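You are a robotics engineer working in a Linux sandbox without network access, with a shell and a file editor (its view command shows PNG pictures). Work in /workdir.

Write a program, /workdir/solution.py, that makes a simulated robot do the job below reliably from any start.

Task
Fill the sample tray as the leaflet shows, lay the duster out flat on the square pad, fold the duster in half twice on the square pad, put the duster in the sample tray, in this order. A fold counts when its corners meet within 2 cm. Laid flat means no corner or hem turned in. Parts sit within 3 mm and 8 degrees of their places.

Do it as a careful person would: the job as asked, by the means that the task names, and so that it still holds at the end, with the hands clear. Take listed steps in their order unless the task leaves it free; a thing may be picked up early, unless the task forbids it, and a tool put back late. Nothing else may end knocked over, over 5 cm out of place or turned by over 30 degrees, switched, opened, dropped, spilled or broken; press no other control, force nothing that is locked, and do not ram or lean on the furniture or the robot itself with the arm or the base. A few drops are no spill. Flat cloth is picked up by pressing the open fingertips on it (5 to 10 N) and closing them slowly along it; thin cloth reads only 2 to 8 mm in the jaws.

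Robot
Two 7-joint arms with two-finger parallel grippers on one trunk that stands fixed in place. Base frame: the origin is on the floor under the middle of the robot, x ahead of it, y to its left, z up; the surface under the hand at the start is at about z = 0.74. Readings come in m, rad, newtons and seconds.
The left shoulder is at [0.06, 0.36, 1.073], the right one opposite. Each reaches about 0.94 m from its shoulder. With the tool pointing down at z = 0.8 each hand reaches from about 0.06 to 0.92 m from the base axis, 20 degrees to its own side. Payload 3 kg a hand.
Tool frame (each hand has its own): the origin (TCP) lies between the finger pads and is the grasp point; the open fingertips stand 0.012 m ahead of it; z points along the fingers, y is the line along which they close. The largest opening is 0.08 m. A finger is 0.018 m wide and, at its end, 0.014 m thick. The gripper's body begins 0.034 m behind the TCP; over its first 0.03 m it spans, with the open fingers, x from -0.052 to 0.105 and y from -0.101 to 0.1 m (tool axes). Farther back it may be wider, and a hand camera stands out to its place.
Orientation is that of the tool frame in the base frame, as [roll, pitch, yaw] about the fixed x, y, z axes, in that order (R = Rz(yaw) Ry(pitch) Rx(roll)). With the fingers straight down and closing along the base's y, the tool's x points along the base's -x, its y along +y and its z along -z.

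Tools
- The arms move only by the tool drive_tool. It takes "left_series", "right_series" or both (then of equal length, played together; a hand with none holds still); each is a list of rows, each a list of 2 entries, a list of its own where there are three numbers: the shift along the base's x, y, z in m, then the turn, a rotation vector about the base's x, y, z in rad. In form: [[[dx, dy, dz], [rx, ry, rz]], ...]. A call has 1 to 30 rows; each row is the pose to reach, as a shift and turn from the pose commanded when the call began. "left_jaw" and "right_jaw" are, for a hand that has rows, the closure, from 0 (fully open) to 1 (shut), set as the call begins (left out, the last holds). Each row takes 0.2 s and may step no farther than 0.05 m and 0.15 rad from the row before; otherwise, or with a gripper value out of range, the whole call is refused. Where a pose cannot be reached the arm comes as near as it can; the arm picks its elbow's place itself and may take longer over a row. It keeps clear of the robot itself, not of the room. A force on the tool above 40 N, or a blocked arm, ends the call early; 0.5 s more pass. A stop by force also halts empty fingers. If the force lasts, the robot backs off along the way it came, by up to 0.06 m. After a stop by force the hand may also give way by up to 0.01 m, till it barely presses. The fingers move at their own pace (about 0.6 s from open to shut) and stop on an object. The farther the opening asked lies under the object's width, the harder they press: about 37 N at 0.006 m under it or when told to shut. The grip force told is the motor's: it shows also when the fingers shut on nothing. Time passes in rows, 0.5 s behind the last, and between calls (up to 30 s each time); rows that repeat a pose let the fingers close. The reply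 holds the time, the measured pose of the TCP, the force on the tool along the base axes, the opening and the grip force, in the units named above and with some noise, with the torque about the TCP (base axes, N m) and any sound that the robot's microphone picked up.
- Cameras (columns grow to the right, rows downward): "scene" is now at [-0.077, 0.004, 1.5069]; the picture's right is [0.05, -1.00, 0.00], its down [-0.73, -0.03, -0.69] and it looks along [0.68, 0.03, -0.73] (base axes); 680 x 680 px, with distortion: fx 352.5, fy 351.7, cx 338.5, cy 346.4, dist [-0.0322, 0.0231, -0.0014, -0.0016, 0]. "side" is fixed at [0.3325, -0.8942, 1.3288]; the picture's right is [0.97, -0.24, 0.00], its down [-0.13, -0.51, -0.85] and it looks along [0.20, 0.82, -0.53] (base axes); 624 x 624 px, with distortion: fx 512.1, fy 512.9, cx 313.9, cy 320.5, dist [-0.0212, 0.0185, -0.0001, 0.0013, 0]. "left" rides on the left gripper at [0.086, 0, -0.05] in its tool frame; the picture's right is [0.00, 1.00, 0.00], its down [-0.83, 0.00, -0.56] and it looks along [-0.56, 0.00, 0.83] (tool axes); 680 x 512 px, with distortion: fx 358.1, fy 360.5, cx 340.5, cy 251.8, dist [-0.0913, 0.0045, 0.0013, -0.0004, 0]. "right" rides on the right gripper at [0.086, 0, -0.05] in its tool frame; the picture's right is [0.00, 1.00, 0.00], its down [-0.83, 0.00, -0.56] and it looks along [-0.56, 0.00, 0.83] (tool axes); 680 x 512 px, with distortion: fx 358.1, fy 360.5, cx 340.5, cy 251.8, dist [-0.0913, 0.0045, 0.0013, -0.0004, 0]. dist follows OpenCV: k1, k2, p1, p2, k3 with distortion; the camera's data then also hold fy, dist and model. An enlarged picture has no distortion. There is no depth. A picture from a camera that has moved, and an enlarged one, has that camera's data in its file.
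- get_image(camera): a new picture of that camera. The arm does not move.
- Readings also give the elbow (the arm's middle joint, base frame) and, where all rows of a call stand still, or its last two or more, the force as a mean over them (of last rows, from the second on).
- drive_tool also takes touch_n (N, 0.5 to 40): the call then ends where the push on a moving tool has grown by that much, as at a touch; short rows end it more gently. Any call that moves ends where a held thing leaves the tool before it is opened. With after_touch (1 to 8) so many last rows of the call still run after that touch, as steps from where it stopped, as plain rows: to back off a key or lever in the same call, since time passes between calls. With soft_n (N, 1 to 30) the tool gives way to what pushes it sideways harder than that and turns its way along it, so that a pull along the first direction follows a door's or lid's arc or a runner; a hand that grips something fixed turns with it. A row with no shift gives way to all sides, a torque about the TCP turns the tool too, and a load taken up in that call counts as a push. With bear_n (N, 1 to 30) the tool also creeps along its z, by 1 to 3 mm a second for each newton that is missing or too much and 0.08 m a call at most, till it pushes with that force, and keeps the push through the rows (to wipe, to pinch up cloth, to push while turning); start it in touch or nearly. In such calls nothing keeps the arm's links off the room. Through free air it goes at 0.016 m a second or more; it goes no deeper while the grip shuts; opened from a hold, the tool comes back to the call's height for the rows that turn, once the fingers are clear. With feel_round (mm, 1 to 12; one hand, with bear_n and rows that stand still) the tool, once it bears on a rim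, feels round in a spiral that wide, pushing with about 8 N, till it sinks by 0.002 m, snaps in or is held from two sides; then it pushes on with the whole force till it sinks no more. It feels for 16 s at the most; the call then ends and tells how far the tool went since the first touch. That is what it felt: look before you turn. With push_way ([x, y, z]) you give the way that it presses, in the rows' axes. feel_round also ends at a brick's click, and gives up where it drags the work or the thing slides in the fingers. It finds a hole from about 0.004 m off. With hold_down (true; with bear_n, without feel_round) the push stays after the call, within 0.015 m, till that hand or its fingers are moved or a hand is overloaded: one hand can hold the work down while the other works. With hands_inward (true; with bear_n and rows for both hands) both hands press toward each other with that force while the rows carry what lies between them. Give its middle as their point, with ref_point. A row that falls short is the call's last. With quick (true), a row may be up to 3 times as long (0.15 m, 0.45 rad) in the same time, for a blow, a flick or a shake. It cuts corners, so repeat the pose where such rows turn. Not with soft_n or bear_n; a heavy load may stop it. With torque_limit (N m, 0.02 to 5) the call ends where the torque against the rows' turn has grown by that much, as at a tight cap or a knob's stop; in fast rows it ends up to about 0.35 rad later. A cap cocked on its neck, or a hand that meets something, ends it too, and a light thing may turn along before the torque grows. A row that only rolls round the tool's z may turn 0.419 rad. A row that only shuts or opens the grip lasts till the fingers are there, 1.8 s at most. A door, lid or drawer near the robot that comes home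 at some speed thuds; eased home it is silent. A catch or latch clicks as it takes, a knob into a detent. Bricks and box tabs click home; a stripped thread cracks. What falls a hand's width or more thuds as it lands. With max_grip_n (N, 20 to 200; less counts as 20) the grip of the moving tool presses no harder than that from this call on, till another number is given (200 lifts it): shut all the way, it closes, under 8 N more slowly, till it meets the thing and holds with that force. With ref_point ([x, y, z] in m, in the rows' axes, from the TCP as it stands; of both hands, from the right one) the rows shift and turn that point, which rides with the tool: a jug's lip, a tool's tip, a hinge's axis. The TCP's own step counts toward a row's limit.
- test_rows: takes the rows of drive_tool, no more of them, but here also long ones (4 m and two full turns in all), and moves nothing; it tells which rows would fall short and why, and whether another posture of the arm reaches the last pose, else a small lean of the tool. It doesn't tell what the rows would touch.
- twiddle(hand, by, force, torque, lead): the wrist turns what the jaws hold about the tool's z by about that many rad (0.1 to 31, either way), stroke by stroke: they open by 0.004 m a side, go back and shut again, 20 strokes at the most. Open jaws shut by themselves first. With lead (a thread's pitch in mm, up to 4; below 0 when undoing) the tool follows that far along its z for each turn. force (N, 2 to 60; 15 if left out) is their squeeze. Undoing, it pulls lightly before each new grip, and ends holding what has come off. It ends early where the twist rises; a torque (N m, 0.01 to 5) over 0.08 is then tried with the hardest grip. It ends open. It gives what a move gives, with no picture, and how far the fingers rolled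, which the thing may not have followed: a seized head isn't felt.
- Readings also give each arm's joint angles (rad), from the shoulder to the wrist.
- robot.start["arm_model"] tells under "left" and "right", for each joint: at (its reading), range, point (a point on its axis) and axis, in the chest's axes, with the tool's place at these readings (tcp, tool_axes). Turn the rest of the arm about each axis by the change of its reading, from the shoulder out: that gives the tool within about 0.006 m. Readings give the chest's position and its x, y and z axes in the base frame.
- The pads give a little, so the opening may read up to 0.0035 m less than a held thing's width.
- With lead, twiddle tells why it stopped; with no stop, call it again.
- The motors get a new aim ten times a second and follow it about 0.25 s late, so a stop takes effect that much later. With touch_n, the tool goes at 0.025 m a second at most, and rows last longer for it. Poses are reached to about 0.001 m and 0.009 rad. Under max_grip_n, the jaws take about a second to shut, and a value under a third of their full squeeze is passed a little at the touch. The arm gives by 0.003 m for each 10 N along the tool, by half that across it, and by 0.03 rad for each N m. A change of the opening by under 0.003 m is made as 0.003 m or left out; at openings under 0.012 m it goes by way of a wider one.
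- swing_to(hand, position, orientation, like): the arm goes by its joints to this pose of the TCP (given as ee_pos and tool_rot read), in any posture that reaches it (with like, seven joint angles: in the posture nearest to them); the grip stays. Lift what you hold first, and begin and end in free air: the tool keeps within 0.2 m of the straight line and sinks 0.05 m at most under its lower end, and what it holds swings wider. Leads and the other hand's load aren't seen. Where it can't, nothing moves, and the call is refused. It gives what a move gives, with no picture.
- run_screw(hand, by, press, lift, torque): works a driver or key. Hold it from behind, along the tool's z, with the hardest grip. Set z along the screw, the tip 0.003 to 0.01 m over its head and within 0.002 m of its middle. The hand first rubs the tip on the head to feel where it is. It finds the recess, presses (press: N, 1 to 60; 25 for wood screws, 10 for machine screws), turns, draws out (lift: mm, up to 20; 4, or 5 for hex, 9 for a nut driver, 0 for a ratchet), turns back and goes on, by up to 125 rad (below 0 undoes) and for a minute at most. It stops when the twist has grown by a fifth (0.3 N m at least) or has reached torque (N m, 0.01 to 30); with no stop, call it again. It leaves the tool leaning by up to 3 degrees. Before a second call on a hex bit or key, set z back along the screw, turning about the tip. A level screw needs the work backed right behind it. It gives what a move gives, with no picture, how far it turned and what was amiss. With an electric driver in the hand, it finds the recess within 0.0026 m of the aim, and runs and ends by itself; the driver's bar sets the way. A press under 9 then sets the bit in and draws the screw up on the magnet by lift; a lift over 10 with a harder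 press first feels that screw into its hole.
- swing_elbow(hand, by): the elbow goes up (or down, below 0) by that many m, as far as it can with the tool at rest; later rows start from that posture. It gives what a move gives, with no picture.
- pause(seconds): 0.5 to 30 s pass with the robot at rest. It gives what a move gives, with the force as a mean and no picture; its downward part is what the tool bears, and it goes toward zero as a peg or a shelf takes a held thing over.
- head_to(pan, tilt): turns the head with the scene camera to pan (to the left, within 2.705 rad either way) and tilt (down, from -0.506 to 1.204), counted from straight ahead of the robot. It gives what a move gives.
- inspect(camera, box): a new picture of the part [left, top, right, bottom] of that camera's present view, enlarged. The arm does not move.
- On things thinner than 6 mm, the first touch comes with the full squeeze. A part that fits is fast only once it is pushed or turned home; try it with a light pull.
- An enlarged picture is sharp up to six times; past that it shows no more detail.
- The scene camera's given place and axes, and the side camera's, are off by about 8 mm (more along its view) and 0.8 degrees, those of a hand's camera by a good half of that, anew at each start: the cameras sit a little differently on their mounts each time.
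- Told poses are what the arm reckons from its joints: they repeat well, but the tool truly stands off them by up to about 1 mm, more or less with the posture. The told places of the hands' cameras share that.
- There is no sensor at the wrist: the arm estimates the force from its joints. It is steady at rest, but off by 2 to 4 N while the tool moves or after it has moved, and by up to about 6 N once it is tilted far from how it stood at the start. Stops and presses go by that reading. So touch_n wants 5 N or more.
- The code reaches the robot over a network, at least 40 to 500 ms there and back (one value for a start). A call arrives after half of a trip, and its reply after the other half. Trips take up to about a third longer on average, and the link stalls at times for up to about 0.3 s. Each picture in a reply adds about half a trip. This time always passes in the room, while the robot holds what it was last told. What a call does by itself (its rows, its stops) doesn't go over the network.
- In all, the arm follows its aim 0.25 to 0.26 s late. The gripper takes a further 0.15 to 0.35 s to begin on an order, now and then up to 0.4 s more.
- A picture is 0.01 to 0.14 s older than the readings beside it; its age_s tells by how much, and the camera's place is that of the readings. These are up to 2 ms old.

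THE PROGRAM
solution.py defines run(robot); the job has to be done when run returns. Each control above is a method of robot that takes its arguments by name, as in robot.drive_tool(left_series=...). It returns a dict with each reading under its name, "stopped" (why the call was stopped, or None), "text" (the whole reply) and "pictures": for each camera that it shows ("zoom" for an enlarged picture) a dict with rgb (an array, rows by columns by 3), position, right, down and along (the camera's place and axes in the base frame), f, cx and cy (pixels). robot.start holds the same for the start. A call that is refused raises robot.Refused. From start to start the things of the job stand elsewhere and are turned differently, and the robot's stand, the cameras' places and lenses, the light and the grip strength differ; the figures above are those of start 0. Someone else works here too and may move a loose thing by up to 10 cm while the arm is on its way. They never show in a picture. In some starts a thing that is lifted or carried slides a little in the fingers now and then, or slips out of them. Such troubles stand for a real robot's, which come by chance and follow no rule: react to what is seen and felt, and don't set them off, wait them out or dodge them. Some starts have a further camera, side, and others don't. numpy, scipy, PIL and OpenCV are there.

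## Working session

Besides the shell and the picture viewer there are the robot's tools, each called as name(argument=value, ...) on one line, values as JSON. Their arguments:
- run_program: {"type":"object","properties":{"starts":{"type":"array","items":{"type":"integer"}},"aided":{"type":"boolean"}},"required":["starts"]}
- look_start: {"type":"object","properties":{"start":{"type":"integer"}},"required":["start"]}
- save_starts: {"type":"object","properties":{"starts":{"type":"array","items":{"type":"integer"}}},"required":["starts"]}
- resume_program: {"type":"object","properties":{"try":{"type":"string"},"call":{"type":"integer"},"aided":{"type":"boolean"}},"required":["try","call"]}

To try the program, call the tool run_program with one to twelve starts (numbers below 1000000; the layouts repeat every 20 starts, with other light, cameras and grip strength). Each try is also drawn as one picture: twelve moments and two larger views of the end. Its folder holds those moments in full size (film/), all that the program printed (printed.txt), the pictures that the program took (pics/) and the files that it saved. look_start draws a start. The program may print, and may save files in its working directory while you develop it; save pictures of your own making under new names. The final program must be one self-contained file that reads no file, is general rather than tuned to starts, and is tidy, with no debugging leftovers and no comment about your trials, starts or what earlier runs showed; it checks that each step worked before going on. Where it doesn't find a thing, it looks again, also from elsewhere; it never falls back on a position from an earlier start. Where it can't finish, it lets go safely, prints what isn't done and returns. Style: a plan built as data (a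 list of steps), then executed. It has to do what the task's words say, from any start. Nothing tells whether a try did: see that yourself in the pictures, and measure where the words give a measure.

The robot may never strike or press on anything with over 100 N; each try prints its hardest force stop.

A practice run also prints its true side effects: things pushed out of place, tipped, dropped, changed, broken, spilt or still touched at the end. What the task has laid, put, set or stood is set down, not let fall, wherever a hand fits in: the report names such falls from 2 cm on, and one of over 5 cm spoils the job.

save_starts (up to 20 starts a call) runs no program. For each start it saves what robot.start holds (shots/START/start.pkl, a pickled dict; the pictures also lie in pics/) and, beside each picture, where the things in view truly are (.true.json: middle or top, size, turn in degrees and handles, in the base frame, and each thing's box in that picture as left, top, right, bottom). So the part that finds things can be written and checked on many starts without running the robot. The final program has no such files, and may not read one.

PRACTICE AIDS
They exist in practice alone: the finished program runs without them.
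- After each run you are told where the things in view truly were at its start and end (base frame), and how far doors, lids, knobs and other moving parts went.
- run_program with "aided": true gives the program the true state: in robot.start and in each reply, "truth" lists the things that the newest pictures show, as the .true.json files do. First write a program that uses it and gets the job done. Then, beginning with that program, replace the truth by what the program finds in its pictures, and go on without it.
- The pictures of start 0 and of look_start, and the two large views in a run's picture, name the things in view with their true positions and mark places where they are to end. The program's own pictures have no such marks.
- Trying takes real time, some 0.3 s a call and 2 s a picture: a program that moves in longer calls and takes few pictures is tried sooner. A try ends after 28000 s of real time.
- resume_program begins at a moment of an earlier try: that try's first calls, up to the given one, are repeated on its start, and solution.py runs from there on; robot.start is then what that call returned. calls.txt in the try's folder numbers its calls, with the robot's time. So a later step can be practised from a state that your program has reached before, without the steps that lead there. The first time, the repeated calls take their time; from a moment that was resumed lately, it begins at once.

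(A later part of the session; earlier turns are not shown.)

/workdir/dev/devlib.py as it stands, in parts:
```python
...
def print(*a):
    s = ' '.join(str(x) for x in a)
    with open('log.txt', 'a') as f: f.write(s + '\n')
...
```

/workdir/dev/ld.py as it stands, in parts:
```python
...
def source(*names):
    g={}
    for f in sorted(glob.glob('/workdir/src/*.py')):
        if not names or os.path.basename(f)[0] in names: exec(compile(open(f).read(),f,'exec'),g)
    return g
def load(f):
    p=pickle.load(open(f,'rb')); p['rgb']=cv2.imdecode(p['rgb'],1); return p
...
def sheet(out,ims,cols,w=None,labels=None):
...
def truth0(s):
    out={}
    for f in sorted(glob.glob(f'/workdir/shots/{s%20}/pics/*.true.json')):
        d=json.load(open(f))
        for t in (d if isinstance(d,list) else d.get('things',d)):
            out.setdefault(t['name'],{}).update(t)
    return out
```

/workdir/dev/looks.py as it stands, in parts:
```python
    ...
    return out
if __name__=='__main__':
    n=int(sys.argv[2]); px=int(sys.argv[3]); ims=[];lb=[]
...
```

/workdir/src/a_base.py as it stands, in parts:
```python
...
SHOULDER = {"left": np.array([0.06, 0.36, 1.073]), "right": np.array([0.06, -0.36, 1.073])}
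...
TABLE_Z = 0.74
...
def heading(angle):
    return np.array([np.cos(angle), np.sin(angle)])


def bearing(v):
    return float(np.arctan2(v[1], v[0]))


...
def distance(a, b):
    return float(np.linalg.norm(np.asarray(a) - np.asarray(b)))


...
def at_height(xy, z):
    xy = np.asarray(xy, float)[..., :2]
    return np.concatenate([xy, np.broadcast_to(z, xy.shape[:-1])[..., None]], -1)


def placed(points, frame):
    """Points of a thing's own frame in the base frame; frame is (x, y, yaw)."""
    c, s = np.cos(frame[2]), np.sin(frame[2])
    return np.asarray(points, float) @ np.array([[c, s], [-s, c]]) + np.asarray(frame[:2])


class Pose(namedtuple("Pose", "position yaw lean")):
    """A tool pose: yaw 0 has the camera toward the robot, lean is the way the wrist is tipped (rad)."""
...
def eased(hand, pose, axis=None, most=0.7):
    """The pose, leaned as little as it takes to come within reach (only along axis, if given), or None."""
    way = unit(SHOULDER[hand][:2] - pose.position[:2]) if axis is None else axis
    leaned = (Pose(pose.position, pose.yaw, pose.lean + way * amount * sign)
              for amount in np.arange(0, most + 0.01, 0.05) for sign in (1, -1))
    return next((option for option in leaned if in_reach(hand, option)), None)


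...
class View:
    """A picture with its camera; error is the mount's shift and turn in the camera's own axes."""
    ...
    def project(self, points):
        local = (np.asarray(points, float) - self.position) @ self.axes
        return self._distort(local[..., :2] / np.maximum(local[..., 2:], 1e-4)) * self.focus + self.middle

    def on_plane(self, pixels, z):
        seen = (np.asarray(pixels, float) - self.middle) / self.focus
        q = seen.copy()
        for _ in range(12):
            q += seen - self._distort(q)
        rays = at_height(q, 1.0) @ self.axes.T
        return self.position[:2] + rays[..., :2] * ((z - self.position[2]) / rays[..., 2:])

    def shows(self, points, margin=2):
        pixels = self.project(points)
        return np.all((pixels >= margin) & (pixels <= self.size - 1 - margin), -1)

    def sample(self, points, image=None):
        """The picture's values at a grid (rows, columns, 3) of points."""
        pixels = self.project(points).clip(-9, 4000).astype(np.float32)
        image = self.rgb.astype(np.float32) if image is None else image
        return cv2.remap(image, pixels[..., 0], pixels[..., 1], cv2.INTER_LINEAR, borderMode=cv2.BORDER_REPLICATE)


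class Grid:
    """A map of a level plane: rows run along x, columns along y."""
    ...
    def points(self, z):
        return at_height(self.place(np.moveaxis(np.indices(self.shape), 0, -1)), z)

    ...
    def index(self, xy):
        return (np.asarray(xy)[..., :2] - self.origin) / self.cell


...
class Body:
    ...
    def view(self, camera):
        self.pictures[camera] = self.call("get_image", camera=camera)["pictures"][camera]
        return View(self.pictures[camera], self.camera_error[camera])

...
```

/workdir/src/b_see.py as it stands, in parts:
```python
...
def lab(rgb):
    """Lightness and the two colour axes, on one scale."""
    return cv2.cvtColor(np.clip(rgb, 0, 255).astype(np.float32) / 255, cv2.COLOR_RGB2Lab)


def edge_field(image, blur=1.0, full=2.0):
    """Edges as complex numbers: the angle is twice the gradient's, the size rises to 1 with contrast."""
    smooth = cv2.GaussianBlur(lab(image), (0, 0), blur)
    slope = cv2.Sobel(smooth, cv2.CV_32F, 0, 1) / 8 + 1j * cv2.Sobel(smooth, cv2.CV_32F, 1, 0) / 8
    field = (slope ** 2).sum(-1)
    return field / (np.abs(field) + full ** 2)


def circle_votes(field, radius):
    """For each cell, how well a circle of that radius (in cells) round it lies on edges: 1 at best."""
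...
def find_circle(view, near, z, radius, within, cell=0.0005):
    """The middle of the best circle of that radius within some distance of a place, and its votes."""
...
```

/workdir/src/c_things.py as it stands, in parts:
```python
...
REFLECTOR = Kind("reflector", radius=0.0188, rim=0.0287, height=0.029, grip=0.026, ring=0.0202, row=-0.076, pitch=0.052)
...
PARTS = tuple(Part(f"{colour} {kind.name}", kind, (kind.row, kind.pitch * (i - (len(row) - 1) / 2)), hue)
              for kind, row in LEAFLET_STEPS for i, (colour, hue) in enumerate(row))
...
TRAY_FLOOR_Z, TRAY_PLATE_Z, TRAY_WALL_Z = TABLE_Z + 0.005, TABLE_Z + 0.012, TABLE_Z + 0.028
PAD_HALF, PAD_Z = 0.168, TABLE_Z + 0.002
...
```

View /workdir/view/a.png

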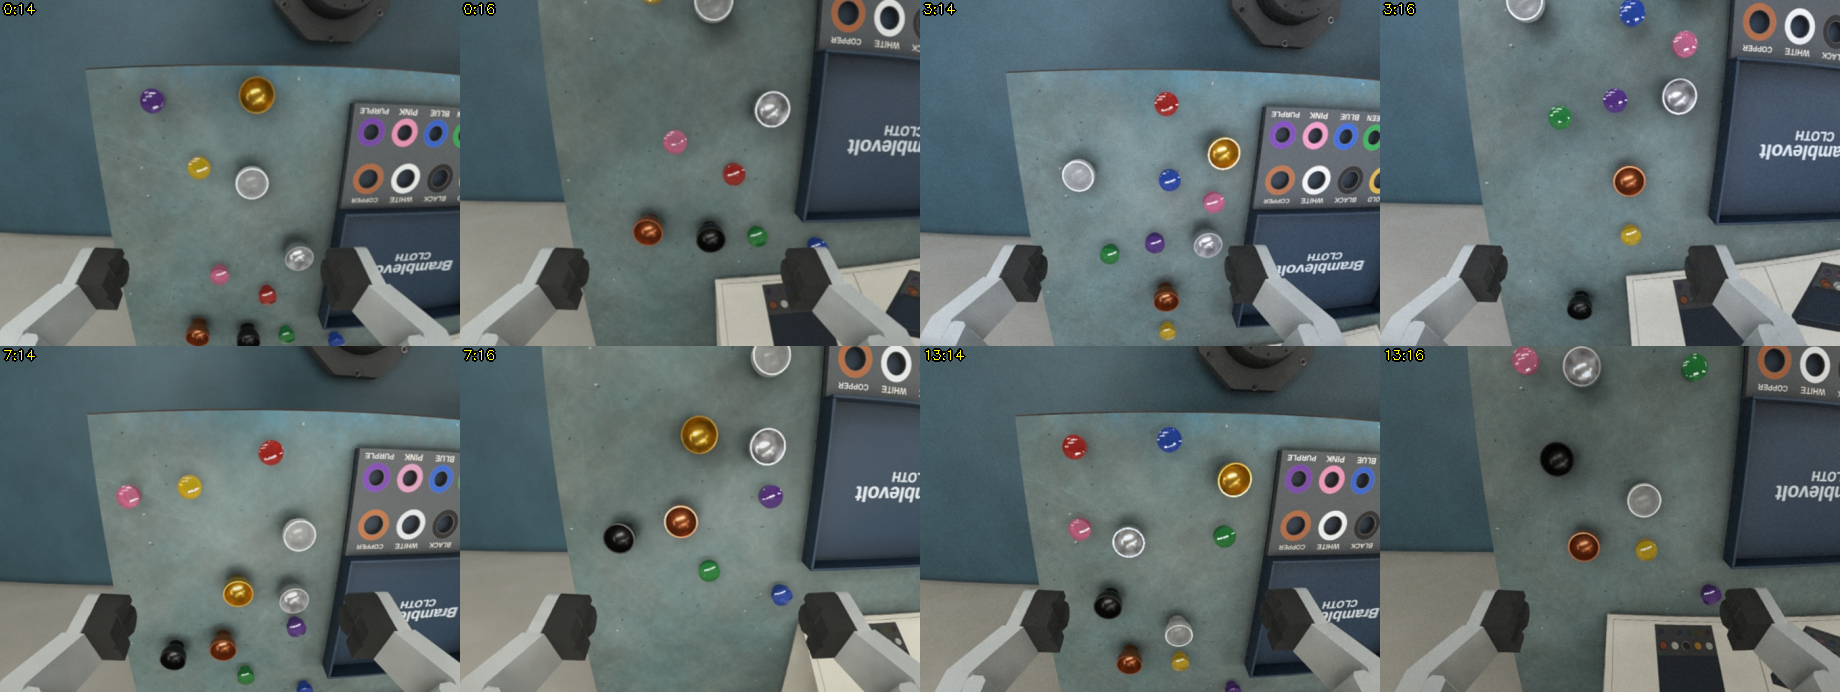

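View /workdir/view/b.png

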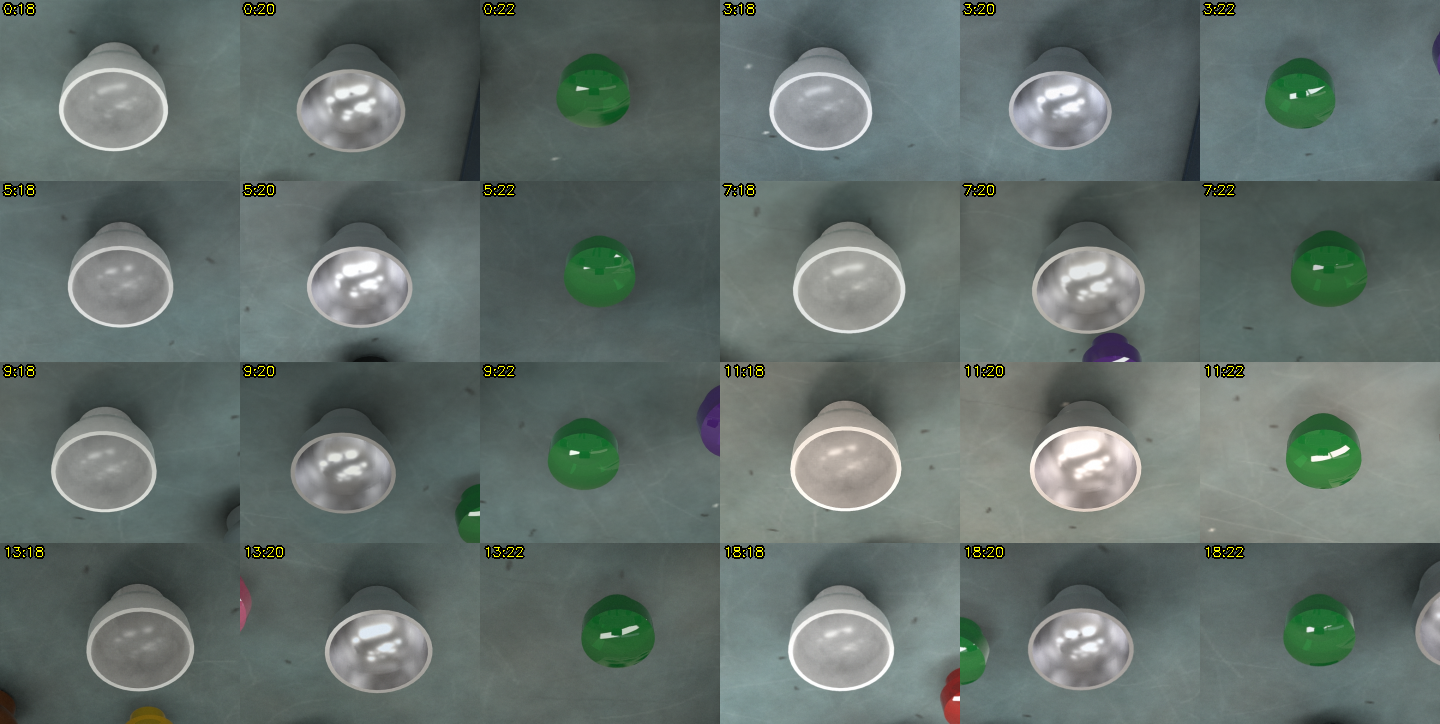

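```bash
cd /workdir/dev; cat > t4.py <<'E'
from ld import *
g=source('a','b','c'); globals().update(g)
S=(0,3,5,7,9,11,13,18)
def cal(s):
    c=pickle.load(open(f'/workdir/dev/calR{s}.pkl','rb')); return c
def truths(s):
    T=truth0(s); return {p.name:np.array(T[p.name.replace('copper','brown').replace(' ',' sample ')]['centre'][:2]) for p in PARTS}
def disc(view,m,z,r0,r1):
    rr=np.sqrt(np.linspace(r0**2,r1**2,8)); a=heading(np.linspace(0,2*np.pi,24,endpoint=False)).T
    return lab(view.sample(at_height(m+rr[:,None,None]*a,z))).reshape(-1,3)
if __name__=='__main__':
    print(cal(0))
    rows={p.name:[] for p in PARTS}
    for s in S:
        T=truths(s)
        for n in (14,16):
            v=View(load(f'/workdir/runs/005_start{s}/p{n:03d}.pkl'),cal(s)[0])
            for p in PARTS:
                z=TABLE_Z+p.kind.rim; c=T[p.name]
                px=v.project(at_height(c,z))
                if not v.shows(at_height(c,z),25) or px[1]>350: continue
                m,vo=find_circle(v,c,z,p.kind.radius,0.005)
                i=disc(v,m,z,0,p.kind.radius*0.75); o=disc(v,m,z,p.kind.radius*1.5,p.kind.radius*1.9)
                mi,mo=np.median(i,0),np.median(o,0); d=mi-mo
                rows[p.name].append([vo,*((m-c)*1000),mi[0],mo[0],np.hypot(*mi[1:]),np.degrees(bearing(mi[1:]))%360,np.hypot(*d[1:]),np.degrees(bearing(d[1:]))%360,(np.percentile(i[:,0],92)-np.percentile(i[:,0],20))/mi[0]])
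    print('votes dx dy L Lout chroma hue dchroma dhue contrast')
    for k,r in rows.items():
        r=np.array(r); print(k,len(r)); print('  ',r.min(0).round(2)); print('  ',np.median(r,0).round(2)); print('  ',r.max(0).round(2))
E
python t4.py
```

```text
(array([ 0.0032, -0.0001,  0.0053, -0.0104, -0.0025,  0.007 ]), array([ 0.6012, -0.1103, -0.0059]))
votes dx dy L Lout chroma hue dchroma dhue contrast
copper reflector 8
   [ 0.86 -3.8  -2.8  22.13 40.28 30.35 47.95 33.54 40.67  1.15]
   [ 0.91 -0.3  -0.8  26.94 51.11 34.14 49.61 39.53 43.74  1.31]
   [ 0.93  0.2   1.2  32.35 56.46 41.81 50.83 42.21 46.84  1.41]
white reflector 8
   [ 0.82 -3.8  -1.3  49.51 42.91  0.71 69.67  4.1   8.52  0.1 ]
   [  0.85  -1.3   -0.8   60.94  50.17   2.02 128.16   4.84  13.57   0.12]
   [  0.89   0.2    1.2   67.24  54.66   5.67 258.43   6.46  18.54   0.16]
black reflector 5
   [ 0.7  -1.8  -1.8   4.05 35.36  0.3  66.43  4.47  0.07  2.46]
   [ 0.77 -1.3  -0.8   7.84 49.74  0.81 94.97  5.48 15.99  3.13]
   [  0.92   0.2    0.2    8.98  52.77   2.07 111.5    6.34 358.8    4.21]
gold reflector 7
   [ 0.91 -1.3  -2.3  39.72 44.37 43.86 72.25 45.26 68.    0.67]
   [ 0.93 -0.8  -0.8  45.45 50.4  49.94 76.5  51.51 70.2   0.79]
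   [ 0.94  1.2   0.7  55.18 59.17 59.77 78.64 57.71 73.19  1.  ]
silver reflector 10
   [ 0.76 -4.3  -2.3  50.97 37.53  0.38 48.08  4.44  0.46  0.51]
   [  0.88  -0.3   -0.55  59.57  47.19   1.12 149.87   5.34 355.8    0.61]
   [  0.92   2.2    1.7   71.15  56.98   4.61 311.86   6.74 358.92   0.7 ]
purple lens 9
   [  0.79  -3.3   -2.3   24.28  43.8   35.53 309.65  39.55 314.74   0.36]
   [  0.87  -0.3   -0.3   28.11  47.66  42.48 310.79  45.92 315.82   1.47]
   [  0.9    0.2    1.7   33.72  59.57  48.18 314.9   53.35 316.52   2.05]
pink lens 10
   [ 0.78 -1.3  -2.3  47.05 40.5  31.9   1.27 37.71  2.19  0.25]
   [  0.87  -0.05  -0.05  53.52  51.27  36.14 356.19  41.07 358.05   0.37]
   [  0.93   1.2    1.7   63.05  64.03  43.69 359.6   49.36 359.46   0.45]
blue lens 7
   [  0.84  -2.3   -1.3   28.53  45.34  43.64 289.81  44.62 291.58   0.53]
   [  0.86  -1.8   -0.3   31.9   50.65  46.78 291.01  49.28 297.64   0.94]
   [  0.89   0.7    0.7   37.62  64.02  52.43 291.64  55.9  299.82   1.33]
green lens 7
   [  0.77  -2.8   -1.8   35.11  37.43  39.48 142.88  34.8  137.91   0.54]
   [  0.8   -0.8   -0.3   43.3   48.69  40.53 143.99  36.81 138.12   0.62]
   [  0.92   0.7    0.7   52.04  62.43  53.52 146.43  48.26 143.35   0.98]
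yellow lens 8
   [ 0.87 -2.8  -1.8  51.79 42.4  49.77 86.44 49.42 83.29  0.13]
   [ 0.92 -0.55 -0.05 61.87 50.89 57.87 90.9  59.12 85.56  0.31]
   [ 0.95  0.7   1.2  75.67 61.83 70.89 92.43 67.49 86.28  0.36]
red lens 9
   [ 0.82 -2.3  -1.8  31.67 45.26 44.17 31.8  49.23 28.51  0.77]
   [ 0.89 -1.3  -0.3  34.84 53.67 51.26 32.83 55.44 29.97  1.  ]
   [ 0.94  0.7   0.7  42.96 63.94 65.89 34.8  68.88 33.58  1.16]
```

```bash
cd /workdir/dev; python - <<'E'
from ld import *
ims=[];lb=[]
for s in range(20):
    st=pickle.load(open(f'/workdir/shots/{s}/start.pkl','rb'))
    g=globals().get('G') or source('a','b','c'); G=g
    v=g['View'](st['pictures']['scene']); f=g['spot_leaflet'](v)
    if f is None: print(s,'none'); continue
    L=np.hypot(0.193,0.265)
    u,w=np.meshgrid(np.linspace(L,0,260),np.linspace(0.21,-0.21,340),indexing='ij')
    P=g['at_height'](g['placed'](np.stack([u*0.193/L,w],-1),f),0.743+u*0.265/L)
    ims.append(v.sample(P)); lb.append(s)
sheet('a.png',ims,5,None,lb)
E
ls /workdir/runs/002_start0 /workdir/runs/002_start0/pics /workdir/pics | head -40
```

```text
/workdir/pics:

/workdir/runs/002_start0:
calls.txt
film
film.png
pics
printed.txt
solution.py

/workdir/runs/002_start0/pics:
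000_left.json
000_left.png
000_right.json
000_right.png
000_scene.json
000_scene.png
000_side.json
000_side.png
001_zoom.json
001_zoom.png
002_zoom.json
002_zoom.png
003_zoom.json
003_zoom.png
004_zoom.json
004_zoom.png
005_zoom.json
005_zoom.png
006_zoom.json
006_zoom.png
007_zoom.json
007_zoom.png
008_zoom.json
008_zoom.png
009_zoom.json
009_zoom.png
011_right.json
011_right.png
014_right.json
```

View /workdir/view/a.png

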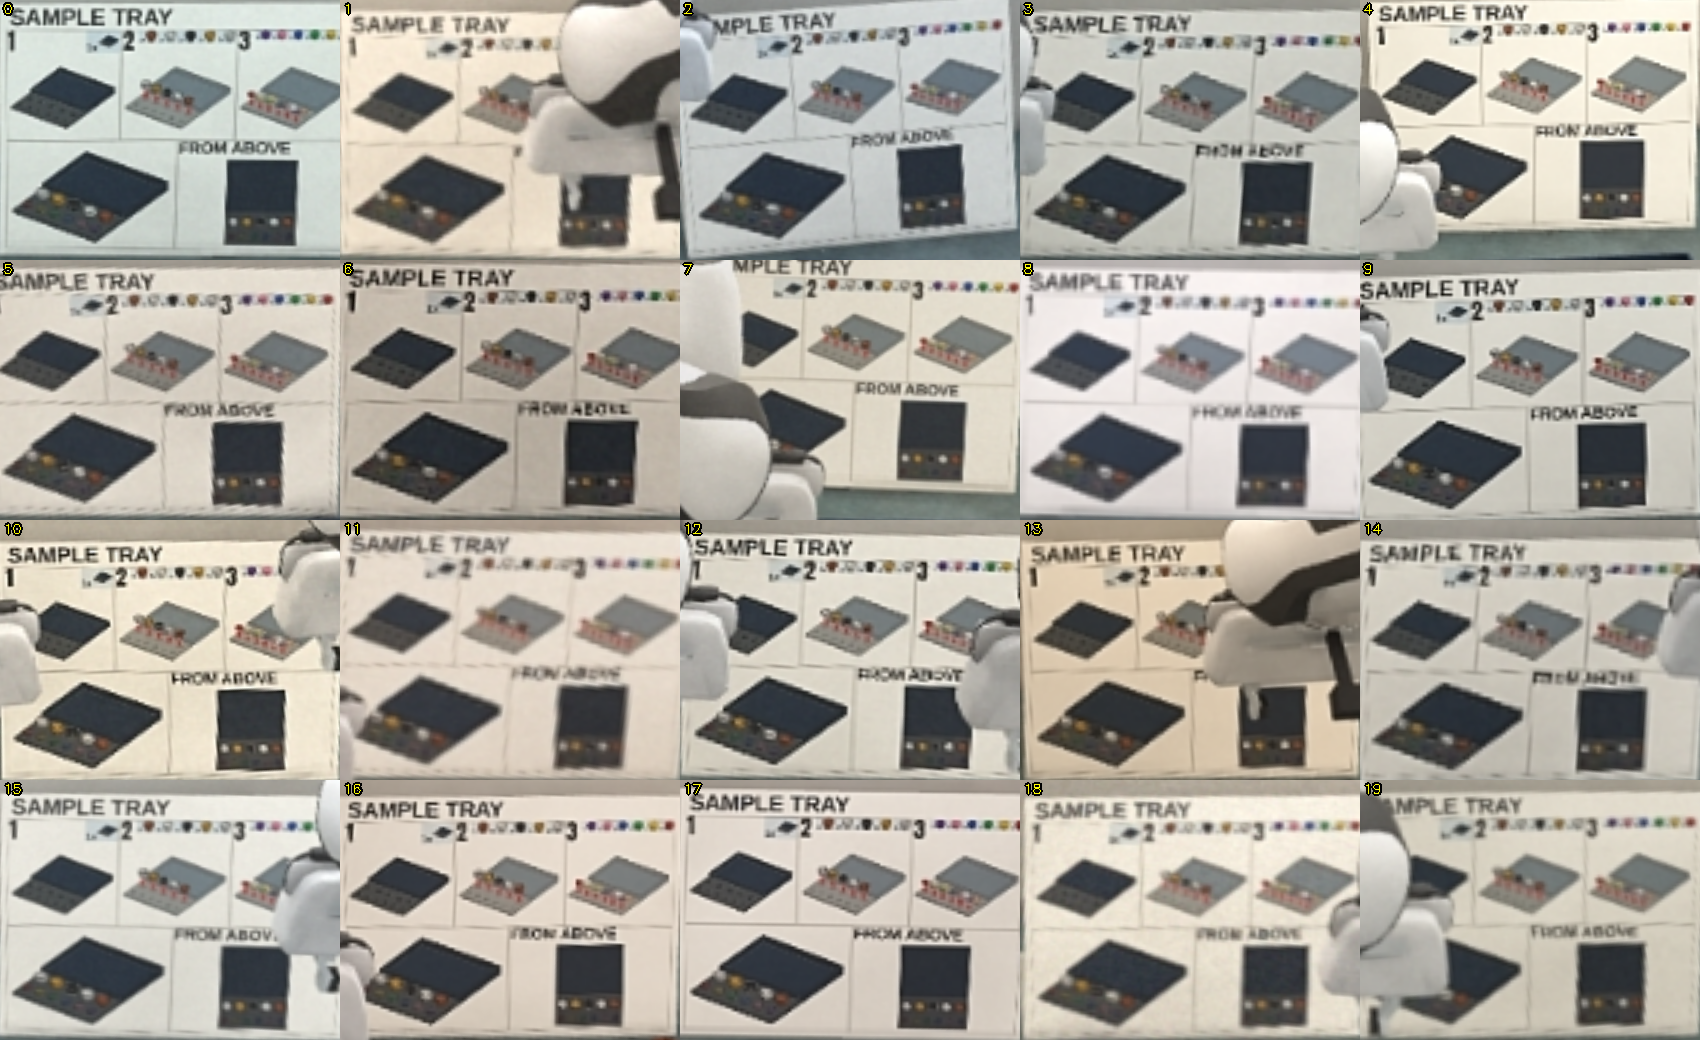

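```bash
cd /workdir/dev; cat > t5.py <<'E'
from t4 import *
A=[]
for s in range(20):
    T=truth0(s); tr=np.array(T['sample tray']['centre'][:2])
    try: P=truths(s)
    except KeyError as e: print(s,'missing',e); continue
    for k,c in P.items():
        e=eased('right',Pose([*c,0.765],0)); 
        A.append([s,*(c-tr),np.linalg.norm(e.lean) if e else 9,distance(c,SHOULDER['right'][:2]),min(distance(c,d) for q,d in P.items() if q!=k)])
A=np.array(A); print(A.min(0),A.max(0))
print(A[A[:,3]>0]); print(A[A[:,2]>-0.165]); print(np.sort(A[:,5])[:10])
E
python t5.py
```

```text
[ 0.     -0.177  -0.408   0.      0.2431  0.05  ] [19.      0.308  -0.069   9.      0.8751  0.1674]
[[ 3.      0.308  -0.316   9.      0.8751  0.1396]
 [ 4.      0.211  -0.336   0.05    0.7872  0.1044]
 [ 5.     -0.138  -0.199   0.15    0.252   0.0995]
 [ 7.      0.211  -0.162   0.1     0.8011  0.1055]
 [ 8.      0.211  -0.336   0.05    0.7872  0.123 ]
 [10.     -0.141  -0.248   0.1     0.2676  0.0718]
 [11.      0.169  -0.34    0.05    0.7863  0.0914]
 [15.     -0.147  -0.207   0.2     0.2431  0.0594]
 [15.     -0.154  -0.266   0.2     0.2451  0.0594]
 [18.      0.24   -0.313   0.05    0.7881  0.0793]]
[[ 0.      0.216  -0.099   0.      0.7709  0.0905]
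 [ 1.      0.209  -0.069   0.      0.6738  0.1606]
 [ 7.      0.211  -0.162   0.1     0.8011  0.1055]
 [ 8.      0.209  -0.091   0.      0.7491  0.1275]
 [12.      0.209  -0.079   0.      0.6529  0.0911]
 [13.      0.215  -0.15    0.      0.7616  0.1164]]
[0.05   0.05   0.0502 0.0502 0.0515 0.0515 0.0526 0.0526 0.0543 0.0543]
```

```bash
cd /workdir/dev; cat > t6.py <<'E'
from t4 import *
ims=[]
for s in (0,7,11):
    T=truths(s)
    for n,name in ((18,'white reflector'),(20,'silver reflector'),(22,'green lens')):
        p=[p for p in PARTS if p.name==name][0]
        v=View(load(f'/workdir/runs/005_start{s}/p{n:03d}.pkl'),cal(s)[0]); z=TABLE_Z+p.kind.rim
        m,vo=find_circle(v,T[name],z,p.kind.radius,0.005,0.0002); print(s,name,(m-T[name])*1000,vo)
        G=Grid(m,0.025,0.0001); im=np.ascontiguousarray(v.sample(G.points(z)).clip(0,255).astype(np.uint8))
        for a in np.linspace(0,6.283,24,endpoint=False): cv2.circle(im,tuple(int(round(x)) for x in G.index(m+heading(a)*p.kind.radius)[::-1]),1,(255,0,0),-1)
        ims.append(im)
        f=edge_field(v.sample(Grid(m,0.025,0.0002).points(z)))
        rs=np.arange(p.kind.radius-0.003,p.kind.radius+0.001,0.0002)
        print('   ',[(round(r*1000,1),round(float(circle_votes(f,r/0.0002)[120:131,120:131].max()),2)) for r in rs])
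    v=View(load(f'/workdir/runs/005_start{s}/p012.pkl'),cal(s)[0]); c=placed(PARTS[3].hole,cal(s)[1])
    m,vo=find_circle(v,c,TRAY_PLATE_Z,REFLECTOR.ring,0.005,0.0002); print('ring',(m-c)*1000,vo)
    ims.append(v.sample(Grid(m,0.025,0.0001).points(TRAY_PLATE_Z)))
sheet('a.png',ims,4,400)
E
python t6.py | sed 's/np.float64//g'
```

```text
0 white reflector [-0.4  0.6] 0.920488178730011
    [((15.8), 0.25), ((16.0), 0.3), ((16.2), 0.33), ((16.4), 0.39), ((16.6), 0.43), ((16.8), 0.5), ((17.0), 0.73), ((17.2), 0.89), ((17.4), 0.88), ((17.6), 0.69), ((17.8), 0.65), ((18.0), 0.71), ((18.2), 0.71), ((18.4), 0.66), ((18.6), 0.77), ((18.8), 0.92), ((19.0), 0.92), ((19.2), 0.78), ((19.4), 0.51), ((19.6), 0.44)]
0 silver reflector [ 0.4 -0.2] 0.88112473487854
    [((15.8), 0.17), ((16.0), 0.22), ((16.2), 0.23), ((16.4), 0.24), ((16.6), 0.26), ((16.8), 0.3), ((17.0), 0.42), ((17.2), 0.58), ((17.4), 0.56), ((17.6), 0.44), ((17.8), 0.49), ((18.0), 0.58), ((18.2), 0.58), ((18.4), 0.51), ((18.6), 0.75), ((18.8), 0.88), ((19.0), 0.83), ((19.2), 0.58), ((19.4), 0.41), ((19.6), 0.35)]
0 green lens [0.7 0.1] 0.7908052206039429
    [((10.3), 0.02), ((10.5), 0.02), ((10.7), 0.02), ((10.9), 0.02), ((11.1), 0.03), ((11.3), 0.04), ((11.5), 0.08), ((11.7), 0.15), ((11.9), 0.22), ((12.1), 0.27), ((12.3), 0.3), ((12.5), 0.33), ((12.7), 0.38), ((12.9), 0.43), ((13.1), 0.61), ((13.3), 0.79), ((13.5), 0.83), ((13.7), 0.73), ((13.9), 0.5), ((14.1), 0.41)]
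ring [-0.2  0.4] 0.9696992635726929
7 white reflector [ 0.2 -0.8] 0.9257705211639404
    [((15.8), 0.26), ((16.0), 0.3), ((16.2), 0.33), ((16.4), 0.38), ((16.6), 0.42), ((16.8), 0.5), ((17.0), 0.72), ((17.2), 0.86), ((17.4), 0.83), ((17.6), 0.6), ((17.8), 0.65), ((18.0), 0.69), ((18.2), 0.68), ((18.4), 0.6), ((18.6), 0.81), ((18.8), 0.93), ((19.0), 0.89), ((19.2), 0.7), ((19.4), 0.48), ((19.6), 0.42)]
7 silver reflector [ 0.4 -1.2] 0.8980685472488403
    [((15.8), 0.22), ((16.0), 0.26), ((16.2), 0.27), ((16.4), 0.28), ((16.6), 0.29), ((16.8), 0.33), ((17.0), 0.43), ((17.2), 0.61), ((17.4), 0.61), ((17.6), 0.45), ((17.8), 0.51), ((18.0), 0.59), ((18.2), 0.61), ((18.4), 0.52), ((18.6), 0.75), ((18.8), 0.9), ((19.0), 0.85), ((19.2), 0.61), ((19.4), 0.44), ((19.6), 0.38)]
7 green lens [ 0.5 -0.9] 0.8259077072143555
    [((10.3), 0.01), ((10.5), 0.01), ((10.7), 0.02), ((10.9), 0.02), ((11.1), 0.02), ((11.3), 0.04), ((11.5), 0.09), ((11.7), 0.17), ((11.9), 0.24), ((12.1), 0.29), ((12.3), 0.31), ((12.5), 0.34), ((12.7), 0.38), ((12.9), 0.43), ((13.1), 0.63), ((13.3), 0.83), ((13.5), 0.88), ((13.7), 0.79), ((13.9), 0.55), ((14.1), 0.44)]
ring [0.4 0.2] 0.9733803272247314
11 white reflector [-3.2 -0.2] 0.8915451765060425
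    [((15.8), 0.29), ((16.0), 0.33), ((16.2), 0.39), ((16.4), 0.42), ((16.6), 0.49), ((16.8), 0.65), ((17.0), 0.86), ((17.2), 0.89), ((17.4), 0.72), ((17.6), 0.66), ((17.8), 0.71), ((18.0), 0.71), ((18.2), 0.66), ((18.4), 0.76), ((18.6), 0.92), ((18.8), 0.89), ((19.0), 0.7), ((19.2), 0.49), ((19.4), 0.43), ((19.6), 0.39)]
11 silver reflector [-3.6  0. ] 0.9110393524169922
    [((15.8), 0.28), ((16.0), 0.31), ((16.2), 0.33), ((16.4), 0.33), ((16.6), 0.35), ((16.8), 0.43), ((17.0), 0.64), ((17.2), 0.73), ((17.4), 0.6), ((17.6), 0.56), ((17.8), 0.64), ((18.0), 0.68), ((18.2), 0.66), ((18.4), 0.74), ((18.6), 0.92), ((18.8), 0.91), ((19.0), 0.72), ((19.2), 0.48), ((19.4), 0.41), ((19.6), 0.36)]
11 green lens [-2.1 -0.1] 0.9050211906433105
    [((10.3), 0.08), ((10.5), 0.07), ((10.7), 0.07), ((10.9), 0.07), ((11.1), 0.07), ((11.3), 0.08), ((11.5), 0.15), ((11.7), 0.23), ((11.9), 0.3), ((12.1), 0.35), ((12.3), 0.38), ((12.5), 0.41), ((12.7), 0.46), ((12.9), 0.57), ((13.1), 0.79), ((13.3), 0.91), ((13.5), 0.9), ((13.7), 0.74), ((13.9), 0.51), ((14.1), 0.44)]
ring [0.2 1. ] 0.9740827083587646
```

View /workdir/view/a.png

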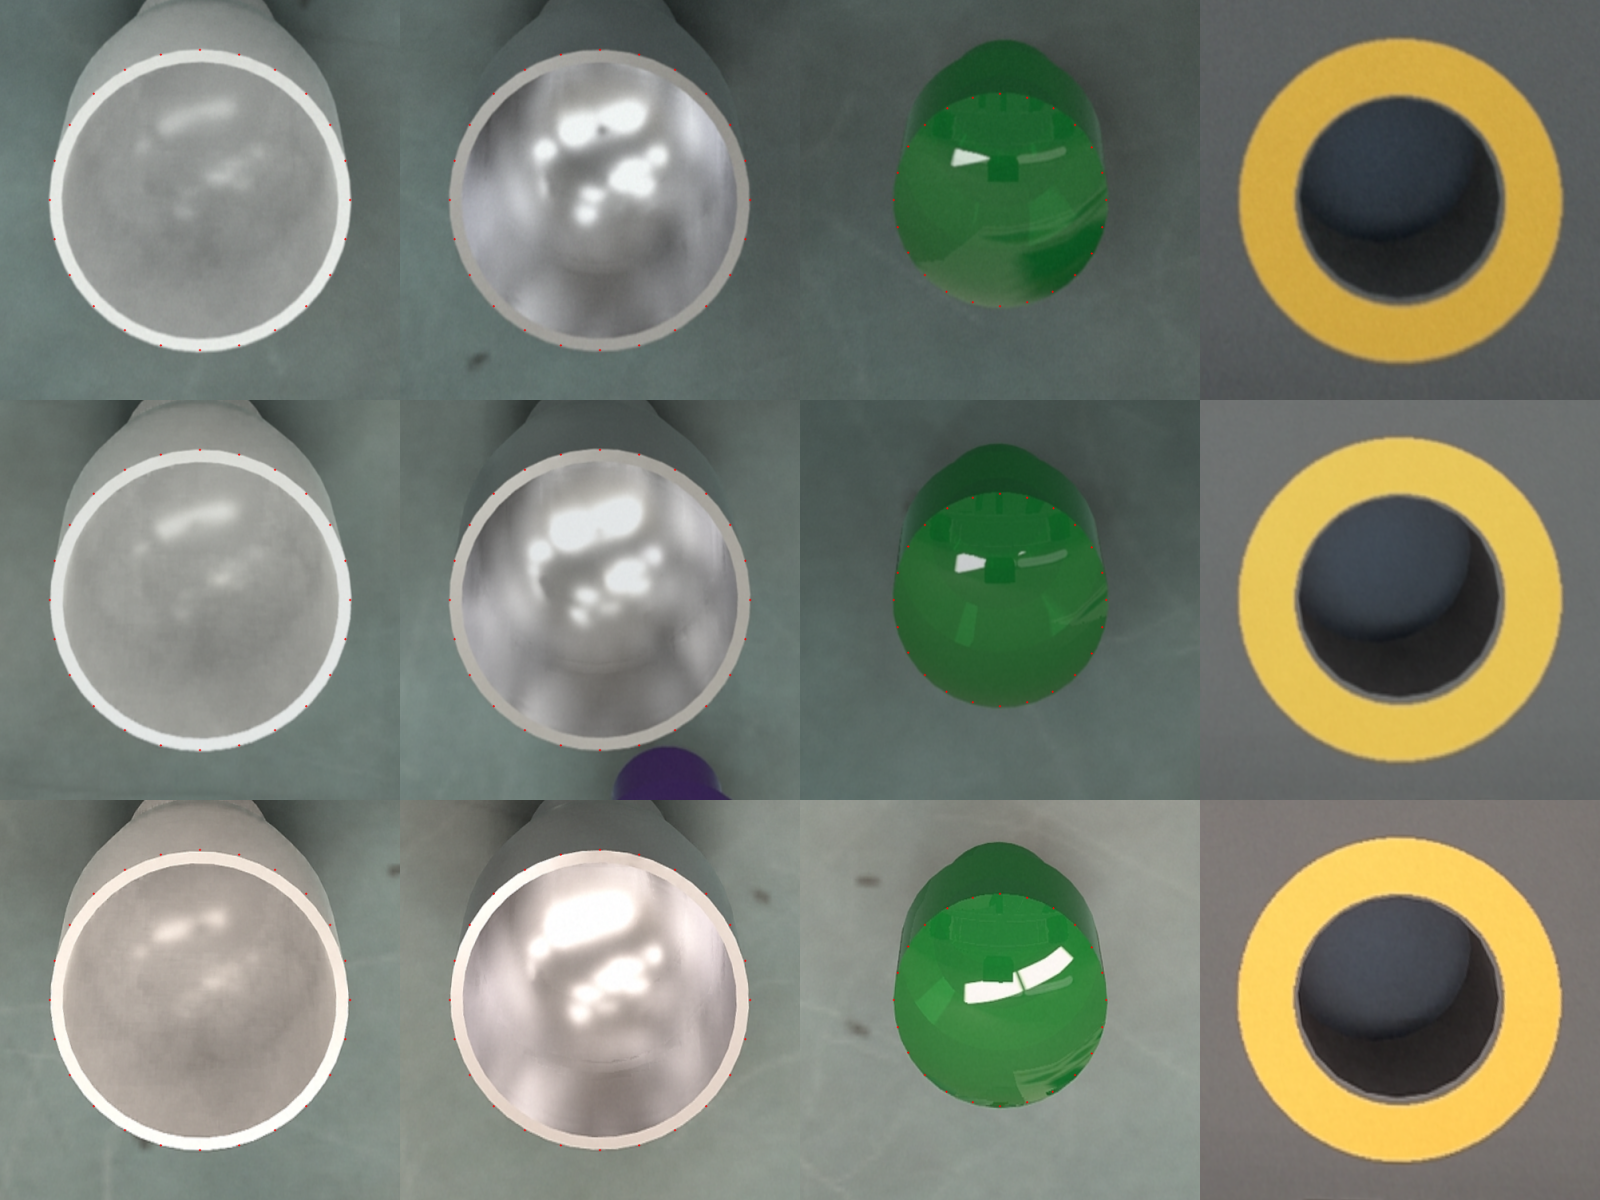

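```bash
cd /workdir/dev; python - <<'E'
from t4 import *
for s in range(20):
    st=pickle.load(open(f'/workdir/shots/{s}/start.pkl','rb'))
    p=st['pictures']['right']; q=st['pictures']['left']
    print(s,p['rgb'].shape,p.get('model'),round(p['f'],1),p.get('fy'),p['cx'],p['cy'],p.get('dist'),q.get('model'),q['dist'][0],st['pictures']['scene'].get('model'))
for s in S: print(s,cal(s))
for n in (16,18,20,22):
    p=load(f'/workdir/runs/007_start11/p{n:03d}.pkl'); print({k:v for k,v in p.items() if k not in('rgb','truth')})
E
grep -v "^   \[.*get_image" /workdir/runs/007_start11/log.txt | cut -c1-200 | head -30
```

```text
0 (512, 680, 3) radial 358.1 360.5 340.5 251.8 [-0.0913  0.0045  0.0013 -0.0004  0.    ] radial -0.0913 radial
1 (512, 680, 3) radial 358.1 360.5 340.5 251.8 [-0.0913  0.0045  0.0013 -0.0004  0.    ] radial -0.0913 radial
2 (512, 680, 3) radial 358.1 360.5 340.5 251.8 [-0.0913  0.0045  0.0013 -0.0004  0.    ] radial -0.0913 radial
3 (512, 680, 3) radial 358.1 360.5 340.5 251.8 [-0.0913  0.0045  0.0013 -0.0004  0.    ] radial -0.0913 radial
4 (512, 680, 3) radial 358.1 360.5 340.5 251.8 [-0.0913  0.0045  0.0013 -0.0004  0.    ] radial -0.0913 radial
5 (512, 680, 3) radial 358.1 360.5 340.5 251.8 [-0.0913  0.0045  0.0013 -0.0004  0.    ] radial -0.0913 radial
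6 (512, 680, 3) radial 358.1 360.5 340.5 251.8 [-0.0913  0.0045  0.0013 -0.0004  0.    ] radial -0.0913 radial
7 (512, 680, 3) radial 358.1 360.5 340.5 251.8 [-0.0913  0.0045  0.0013 -0.0004  0.    ] radial -0.0913 radial
8 (512, 680, 3) radial 358.1 360.5 340.5 251.8 [-0.0913  0.0045  0.0013 -0.0004  0.    ] radial -0.0913 radial
9 (512, 680, 3) radial 358.1 360.5 340.5 251.8 [-0.0913  0.0045  0.0013 -0.0004  0.    ] radial -0.0913 radial
10 (512, 680, 3) radial 358.1 360.5 340.5 251.8 [-0.0913  0.0045  0.0013 -0.0004  0.    ] radial -0.0913 radial
11 (512, 680, 3) radial 358.1 360.5 340.5 251.8 [-0.0913  0.0045  0.0013 -0.0004  0.    ] radial -0.0913 radial
12 (512, 680, 3) radial 358.1 360.5 340.5 251.8 [-0.0913  0.0045  0.0013 -0.0004  0.    ] radial -0.0913 radial
13 (512, 680, 3) radial 358.1 360.5 340.5 251.8 [-0.0913  0.0045  0.0013 -0.0004  0.    ] radial -0.0913 radial
14 (512, 680, 3) radial 358.1 360.5 340.5 251.8 [-0.0913  0.0045  0.0013 -0.0004  0.    ] radial -0.0913 radial
15 (512, 680, 3) radial 358.1 360.5 340.5 251.8 [-0.0913  0.0045  0.0013 -0.0004  0.    ] radial -0.0913 radial
16 (512, 680, 3) radial 358.1 360.5 340.5 251.8 [-0.0913  0.0045  0.0013 -0.0004  0.    ] radial -0.0913 radial
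17 (512, 680, 3) radial 358.1 360.5 340.5 251.8 [-0.0913  0.0045  0.0013 -0.0004  0.    ] radial -0.0913 radial
18 (512, 680, 3) radial 358.1 360.5 340.5 251.8 [-0.0913  0.0045  0.0013 -0.0004  0.    ] radial -0.0913 radial
19 (512, 680, 3) radial 358.1 360.5 340.5 251.8 [-0.0913  0.0045  0.0013 -0.0004  0.    ] radial -0.0913 radial
0 (array([ 0.0032, -0.0001,  0.0053, -0.0104, -0.0025,  0.007 ]), array([ 0.6012, -0.1103, -0.0059]))
3 (array([ 0.0053, -0.0011, -0.0032, -0.0048,  0.0095, -0.0056]), array([ 0.6006, -0.2609,  0.0029]))
5 (array([-0.0009,  0.0011,  0.0005, -0.004 ,  0.0021, -0.0105]), array([ 0.4496, -0.1614,  0.0004]))
7 (array([-0.0028,  0.0032,  0.0101,  0.002 ,  0.0018, -0.0014]), array([ 0.6508, -0.2105,  0.0047]))
9 (array([0.0056, 0.0013, 0.0008, 0.0013, 0.0047, 0.0032]), array([ 0.5009, -0.3095, -0.0039]))
11 (array([-0.0011, -0.0009,  0.0085, -0.0141,  0.0053,  0.0159]), array([ 0.5986, -0.3629, -0.0176]))
13 (array([-0.0052,  0.0037,  0.0036,  0.0079, -0.0059,  0.0018]), array([ 0.5991, -0.1099,  0.0035]))
18 (array([0.0001, 0.0023, 0.0006, 0.0014, 0.0035, 0.0014]), array([ 0.5988, -0.1593, -0.0004]))
{'position': array([0.5861, 0.0573, 1.118 ]), 'right': array([-0.7843,  0.6203, -0.0033]), 'down': array([0.613 , 0.776 , 0.1485]), 'along': array([ 0.0947,  0.1145, -0.9889]), 'f': 358.1, 'cx': 340.5, 'cy': 251.8, 'fy': 360.5, 'dist': array([-0.0913,  0.0045,  0.0013, -0.0004,  0.    ]), 'model': 'radial', 'age_s': 0.021, 'cam': 'left'}
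{'position': array([ 0.6022, -0.0142,  1.106 ]), 'right': array([-0.0108,  0.9949, -0.1009]), 'down': array([0.9489, 0.0421, 0.313 ]), 'along': array([ 0.3156, -0.0924, -0.9443]), 'f': 358.1, 'cx': 340.5, 'cy': 251.8, 'fy': 360.5, 'dist': array([-0.0913,  0.0045,  0.0013, -0.0004,  0.    ]), 'model': 'radial', 'age_s': 0.038, 'cam': 'left'}
{'position': array([0.5381, 0.0047, 1.0976]), 'right': array([ 0.9974,  0.0722, -0.0036]), 'down': array([ 0.072 , -0.9861,  0.1502]), 'along': array([ 0.0073, -0.1501, -0.9887]), 'f': 358.1, 'cx': 340.5, 'cy': 251.8, 'fy': 360.5, 'dist': array([-0.0913,  0.0045,  0.0013, -0.0004,  0.    ]), 'model': 'radial', 'age_s': 0.018, 'cam': 'left'}
{'position': array([0.7023, 0.016 , 1.0852]), 'right': array([0.9709, 0.034 , 0.2371]), 'down': array([-0.0395, -0.9535,  0.2987]), 'along': array([ 0.2362, -0.2994, -0.9245]), 'f': 358.1, 'cx': 340.5, 'cy': 251.8, 'fy': 360.5, 'dist': array([-0.0913,  0.0045,  0.0013, -0.0004,  0.    ]), 'model': 'radial', 'age_s': 0.018, 'cam': 'left'}
   [1] t=4.5 drive_tool {'left_jaw': 0.0, 'right_jaw': 0.0} Lx15 [0.3804, 0.5995, 1.03] F[-0.1, 1.5, 0.3] o=0.0799/0.1 Rx15 [0.3788, -0.6009, 1.0297] F[-1.0, -1.5, -0.3] o=0.0799/0.2
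   [2] t=6.0 head_to {'pan': 0.0, 'tilt': 0.87}
   [4] t=10.2 head_to {'pan': 0.0, 'tilt': 0.87}
   [6] t=14.4 drive_tool {'right_jaw': 0.0} Rx14 [0.5245, -0.3719, 0.9184] F[-0.1, -0.4, 1.0] o=0.0799/0.1
   [8] t=18.0 drive_tool {'right_jaw': 0.0} Rx9 [0.5528, -0.3078, 0.8888] F[1.4, -2.2, 0.5] o=0.0799/0.1
   [10] t=21.1 drive_tool {'right_jaw': 0.0} Rx3 [0.5335, -0.4332, 0.8884] F[-1.5, -1.2, 1.3] o=0.0799/0.0
   [12] t=25.9 drive_tool {'right_jaw': 0.0} Rx12 [0.5337, -0.358, 0.8887] F[0.3, -1.3, -1.1] o=0.0799/0.1
   [14] t=30.4 drive_tool {'right_jaw': 0.0} Rx8 [0.3813, -0.5991, 1.0304] F[1.2, -1.8, -0.4] o=0.0799/0.1
   [15] t=34.6 drive_tool {'left_jaw': 0.0} Lx13 [0.6209, 0.1006, 1.0361] F[1.4, 0.2, -1.6] o=0.0799/0.1
   [17] t=38.3 drive_tool {'left_jaw': 0.0} Lx7 [0.6714, -0.0211, 1.0346] F[0.6, 0.4, -0.6] o=0.0799/0.0
   [19] t=42.3 drive_tool {'left_jaw': 0.0} Lx12 [0.5417, -0.0513, 1.0156] F[0.7, 0.5, 0.4] o=0.0799/0.0
   [21] t=44.8 drive_tool {'left_jaw': 0.0} Lx5 [0.7222, -0.0523, 1.0151] F[-0.4, -0.2, 1.2] o=0.0799/0.0
Traceback (most recent call last):
  File "solution.py", line 924, in run
    try: fn(Spy(robot))
         ~~^^^^^^^^^^^^
  File "solution.py", line 932, in run
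    find_furniture(job); near=spot_duster(job); measure_tray(job); measure_pad(job)
                                                                   ~~~~~~~~~~~^^^^^
  File "solution.py", line 585, in measure_pad
    job.pad = sight_marks(job, "left", see_pad_corners, job.pad, PAD_Z, (
              ~~~~~~~~~~~^^^^^^^^^^^^^^^^^^^^^^^^^^^^^^^^^^^^^^^^^^^^^^^^
  File "solution.py", line 578, in sight_marks
    raise Trouble(f"the views of the {hand} camera do not agree")
<run_path>.Trouble: the views of the left camera do not agree
```

```bash
cd /workdir/dev; python - <<'E'
from t4 import *
np.set_printoptions(precision=2)
def resid(sight,x,z): return [(View(p,x[:6]).on_plane(px,z)-placed(pl,x[6:]))*1000 for p,pl,px in sight]
def fit(sightings,frame,z):
    def misfit(x):
        return np.concatenate([(View(picture, x[:6]).on_plane(pixels, z) - placed(places, x[6:])).ravel() for picture, places, pixels in sightings] + [x[:6] * 0.02])
    return optimize.least_squares(misfit, np.r_[np.zeros(6), frame], loss="soft_l1", f_scale=0.0005, x_scale=0.001).x
ims=[]
for s in (11,8,10,3):
  T=truth0(s)
  for see,ns,fr,z in ((see_pad_corners,(16,18,20,22),np.array([*T['square pad']['top'][:2],0]),PAD_Z),(see_rings,(7,9,11,13),np.array([*T['sample tray']['centre'][:2],0]),TRAY_PLATE_Z)):
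    sight=[]
    for n in ns:
        p=load(f'/workdir/runs/007_start{s}/p{n:03d}.pkl'); pl,px=see(View(p),fr)
        if s==11:
            im=p['rgb'].copy()
            for q in px: cv2.circle(im,tuple(int(a) for a in q),3,(255,0,0),-1)
            ims.append(im)
        if len(pl): sight.append((p,pl,px))
    x=fit(sight,fr,z); print(s,see.__name__,len(sight),x[:6]*1000,(x[6:]-fr)*1000,'resid',[np.abs(r).max().round(2).item() for r in resid(sight,x,z)])
sheet('a.png',ims,4,450)
E
```

```text
11 see_pad_corners 2 [-1.51 -1.02 -0.72  9.69  1.51  0.12] [-0.77  0.84 -7.67] resid [0.15, 0.07]
11 see_rings 4 [ -2.37  -0.25   8.33 -11.16  10.51  -0.63] [-1.21 -1.52 -0.32] resid [0.48, 0.3, 0.2, 0.39]
8 see_pad_corners 4 [ -0.39  -1.52  -2.87  -0.38  -6.39 -15.37] [-0.07  1.07  1.16] resid [0.47, 1.03, 1.22, 1.66]
8 see_rings 4 [ 2.59  3.28 -5.16  2.45  0.91  8.91] [-0.82  0.89  1.06] resid [0.21, 0.16, 0.13, 0.14]
10 see_pad_corners 4 [-0.16  4.6  -2.57  0.47  1.15 -5.28] [-1.24  1.61  4.79] resid [0.55, 0.89, 0.94, 1.95]
10 see_rings 4 [ 0.45  1.38  0.06  5.11  6.77 -4.41] [-0.74 -0.44 -0.84] resid [0.42, 0.23, 0.62, 0.41]
3 see_pad_corners 4 [-0.4  -1.42 -2.9  -2.08 -2.54 -0.93] [0.22 0.52 1.82] resid [0.45, 0.73, 1.04, 1.26]
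3 see_rings 4 [ 5.85 -0.09 -3.42 -0.33  6.98 -1.69] [ 0.66 -1.43 -1.18] resid [0.17, 0.26, 0.18, 0.22]
```

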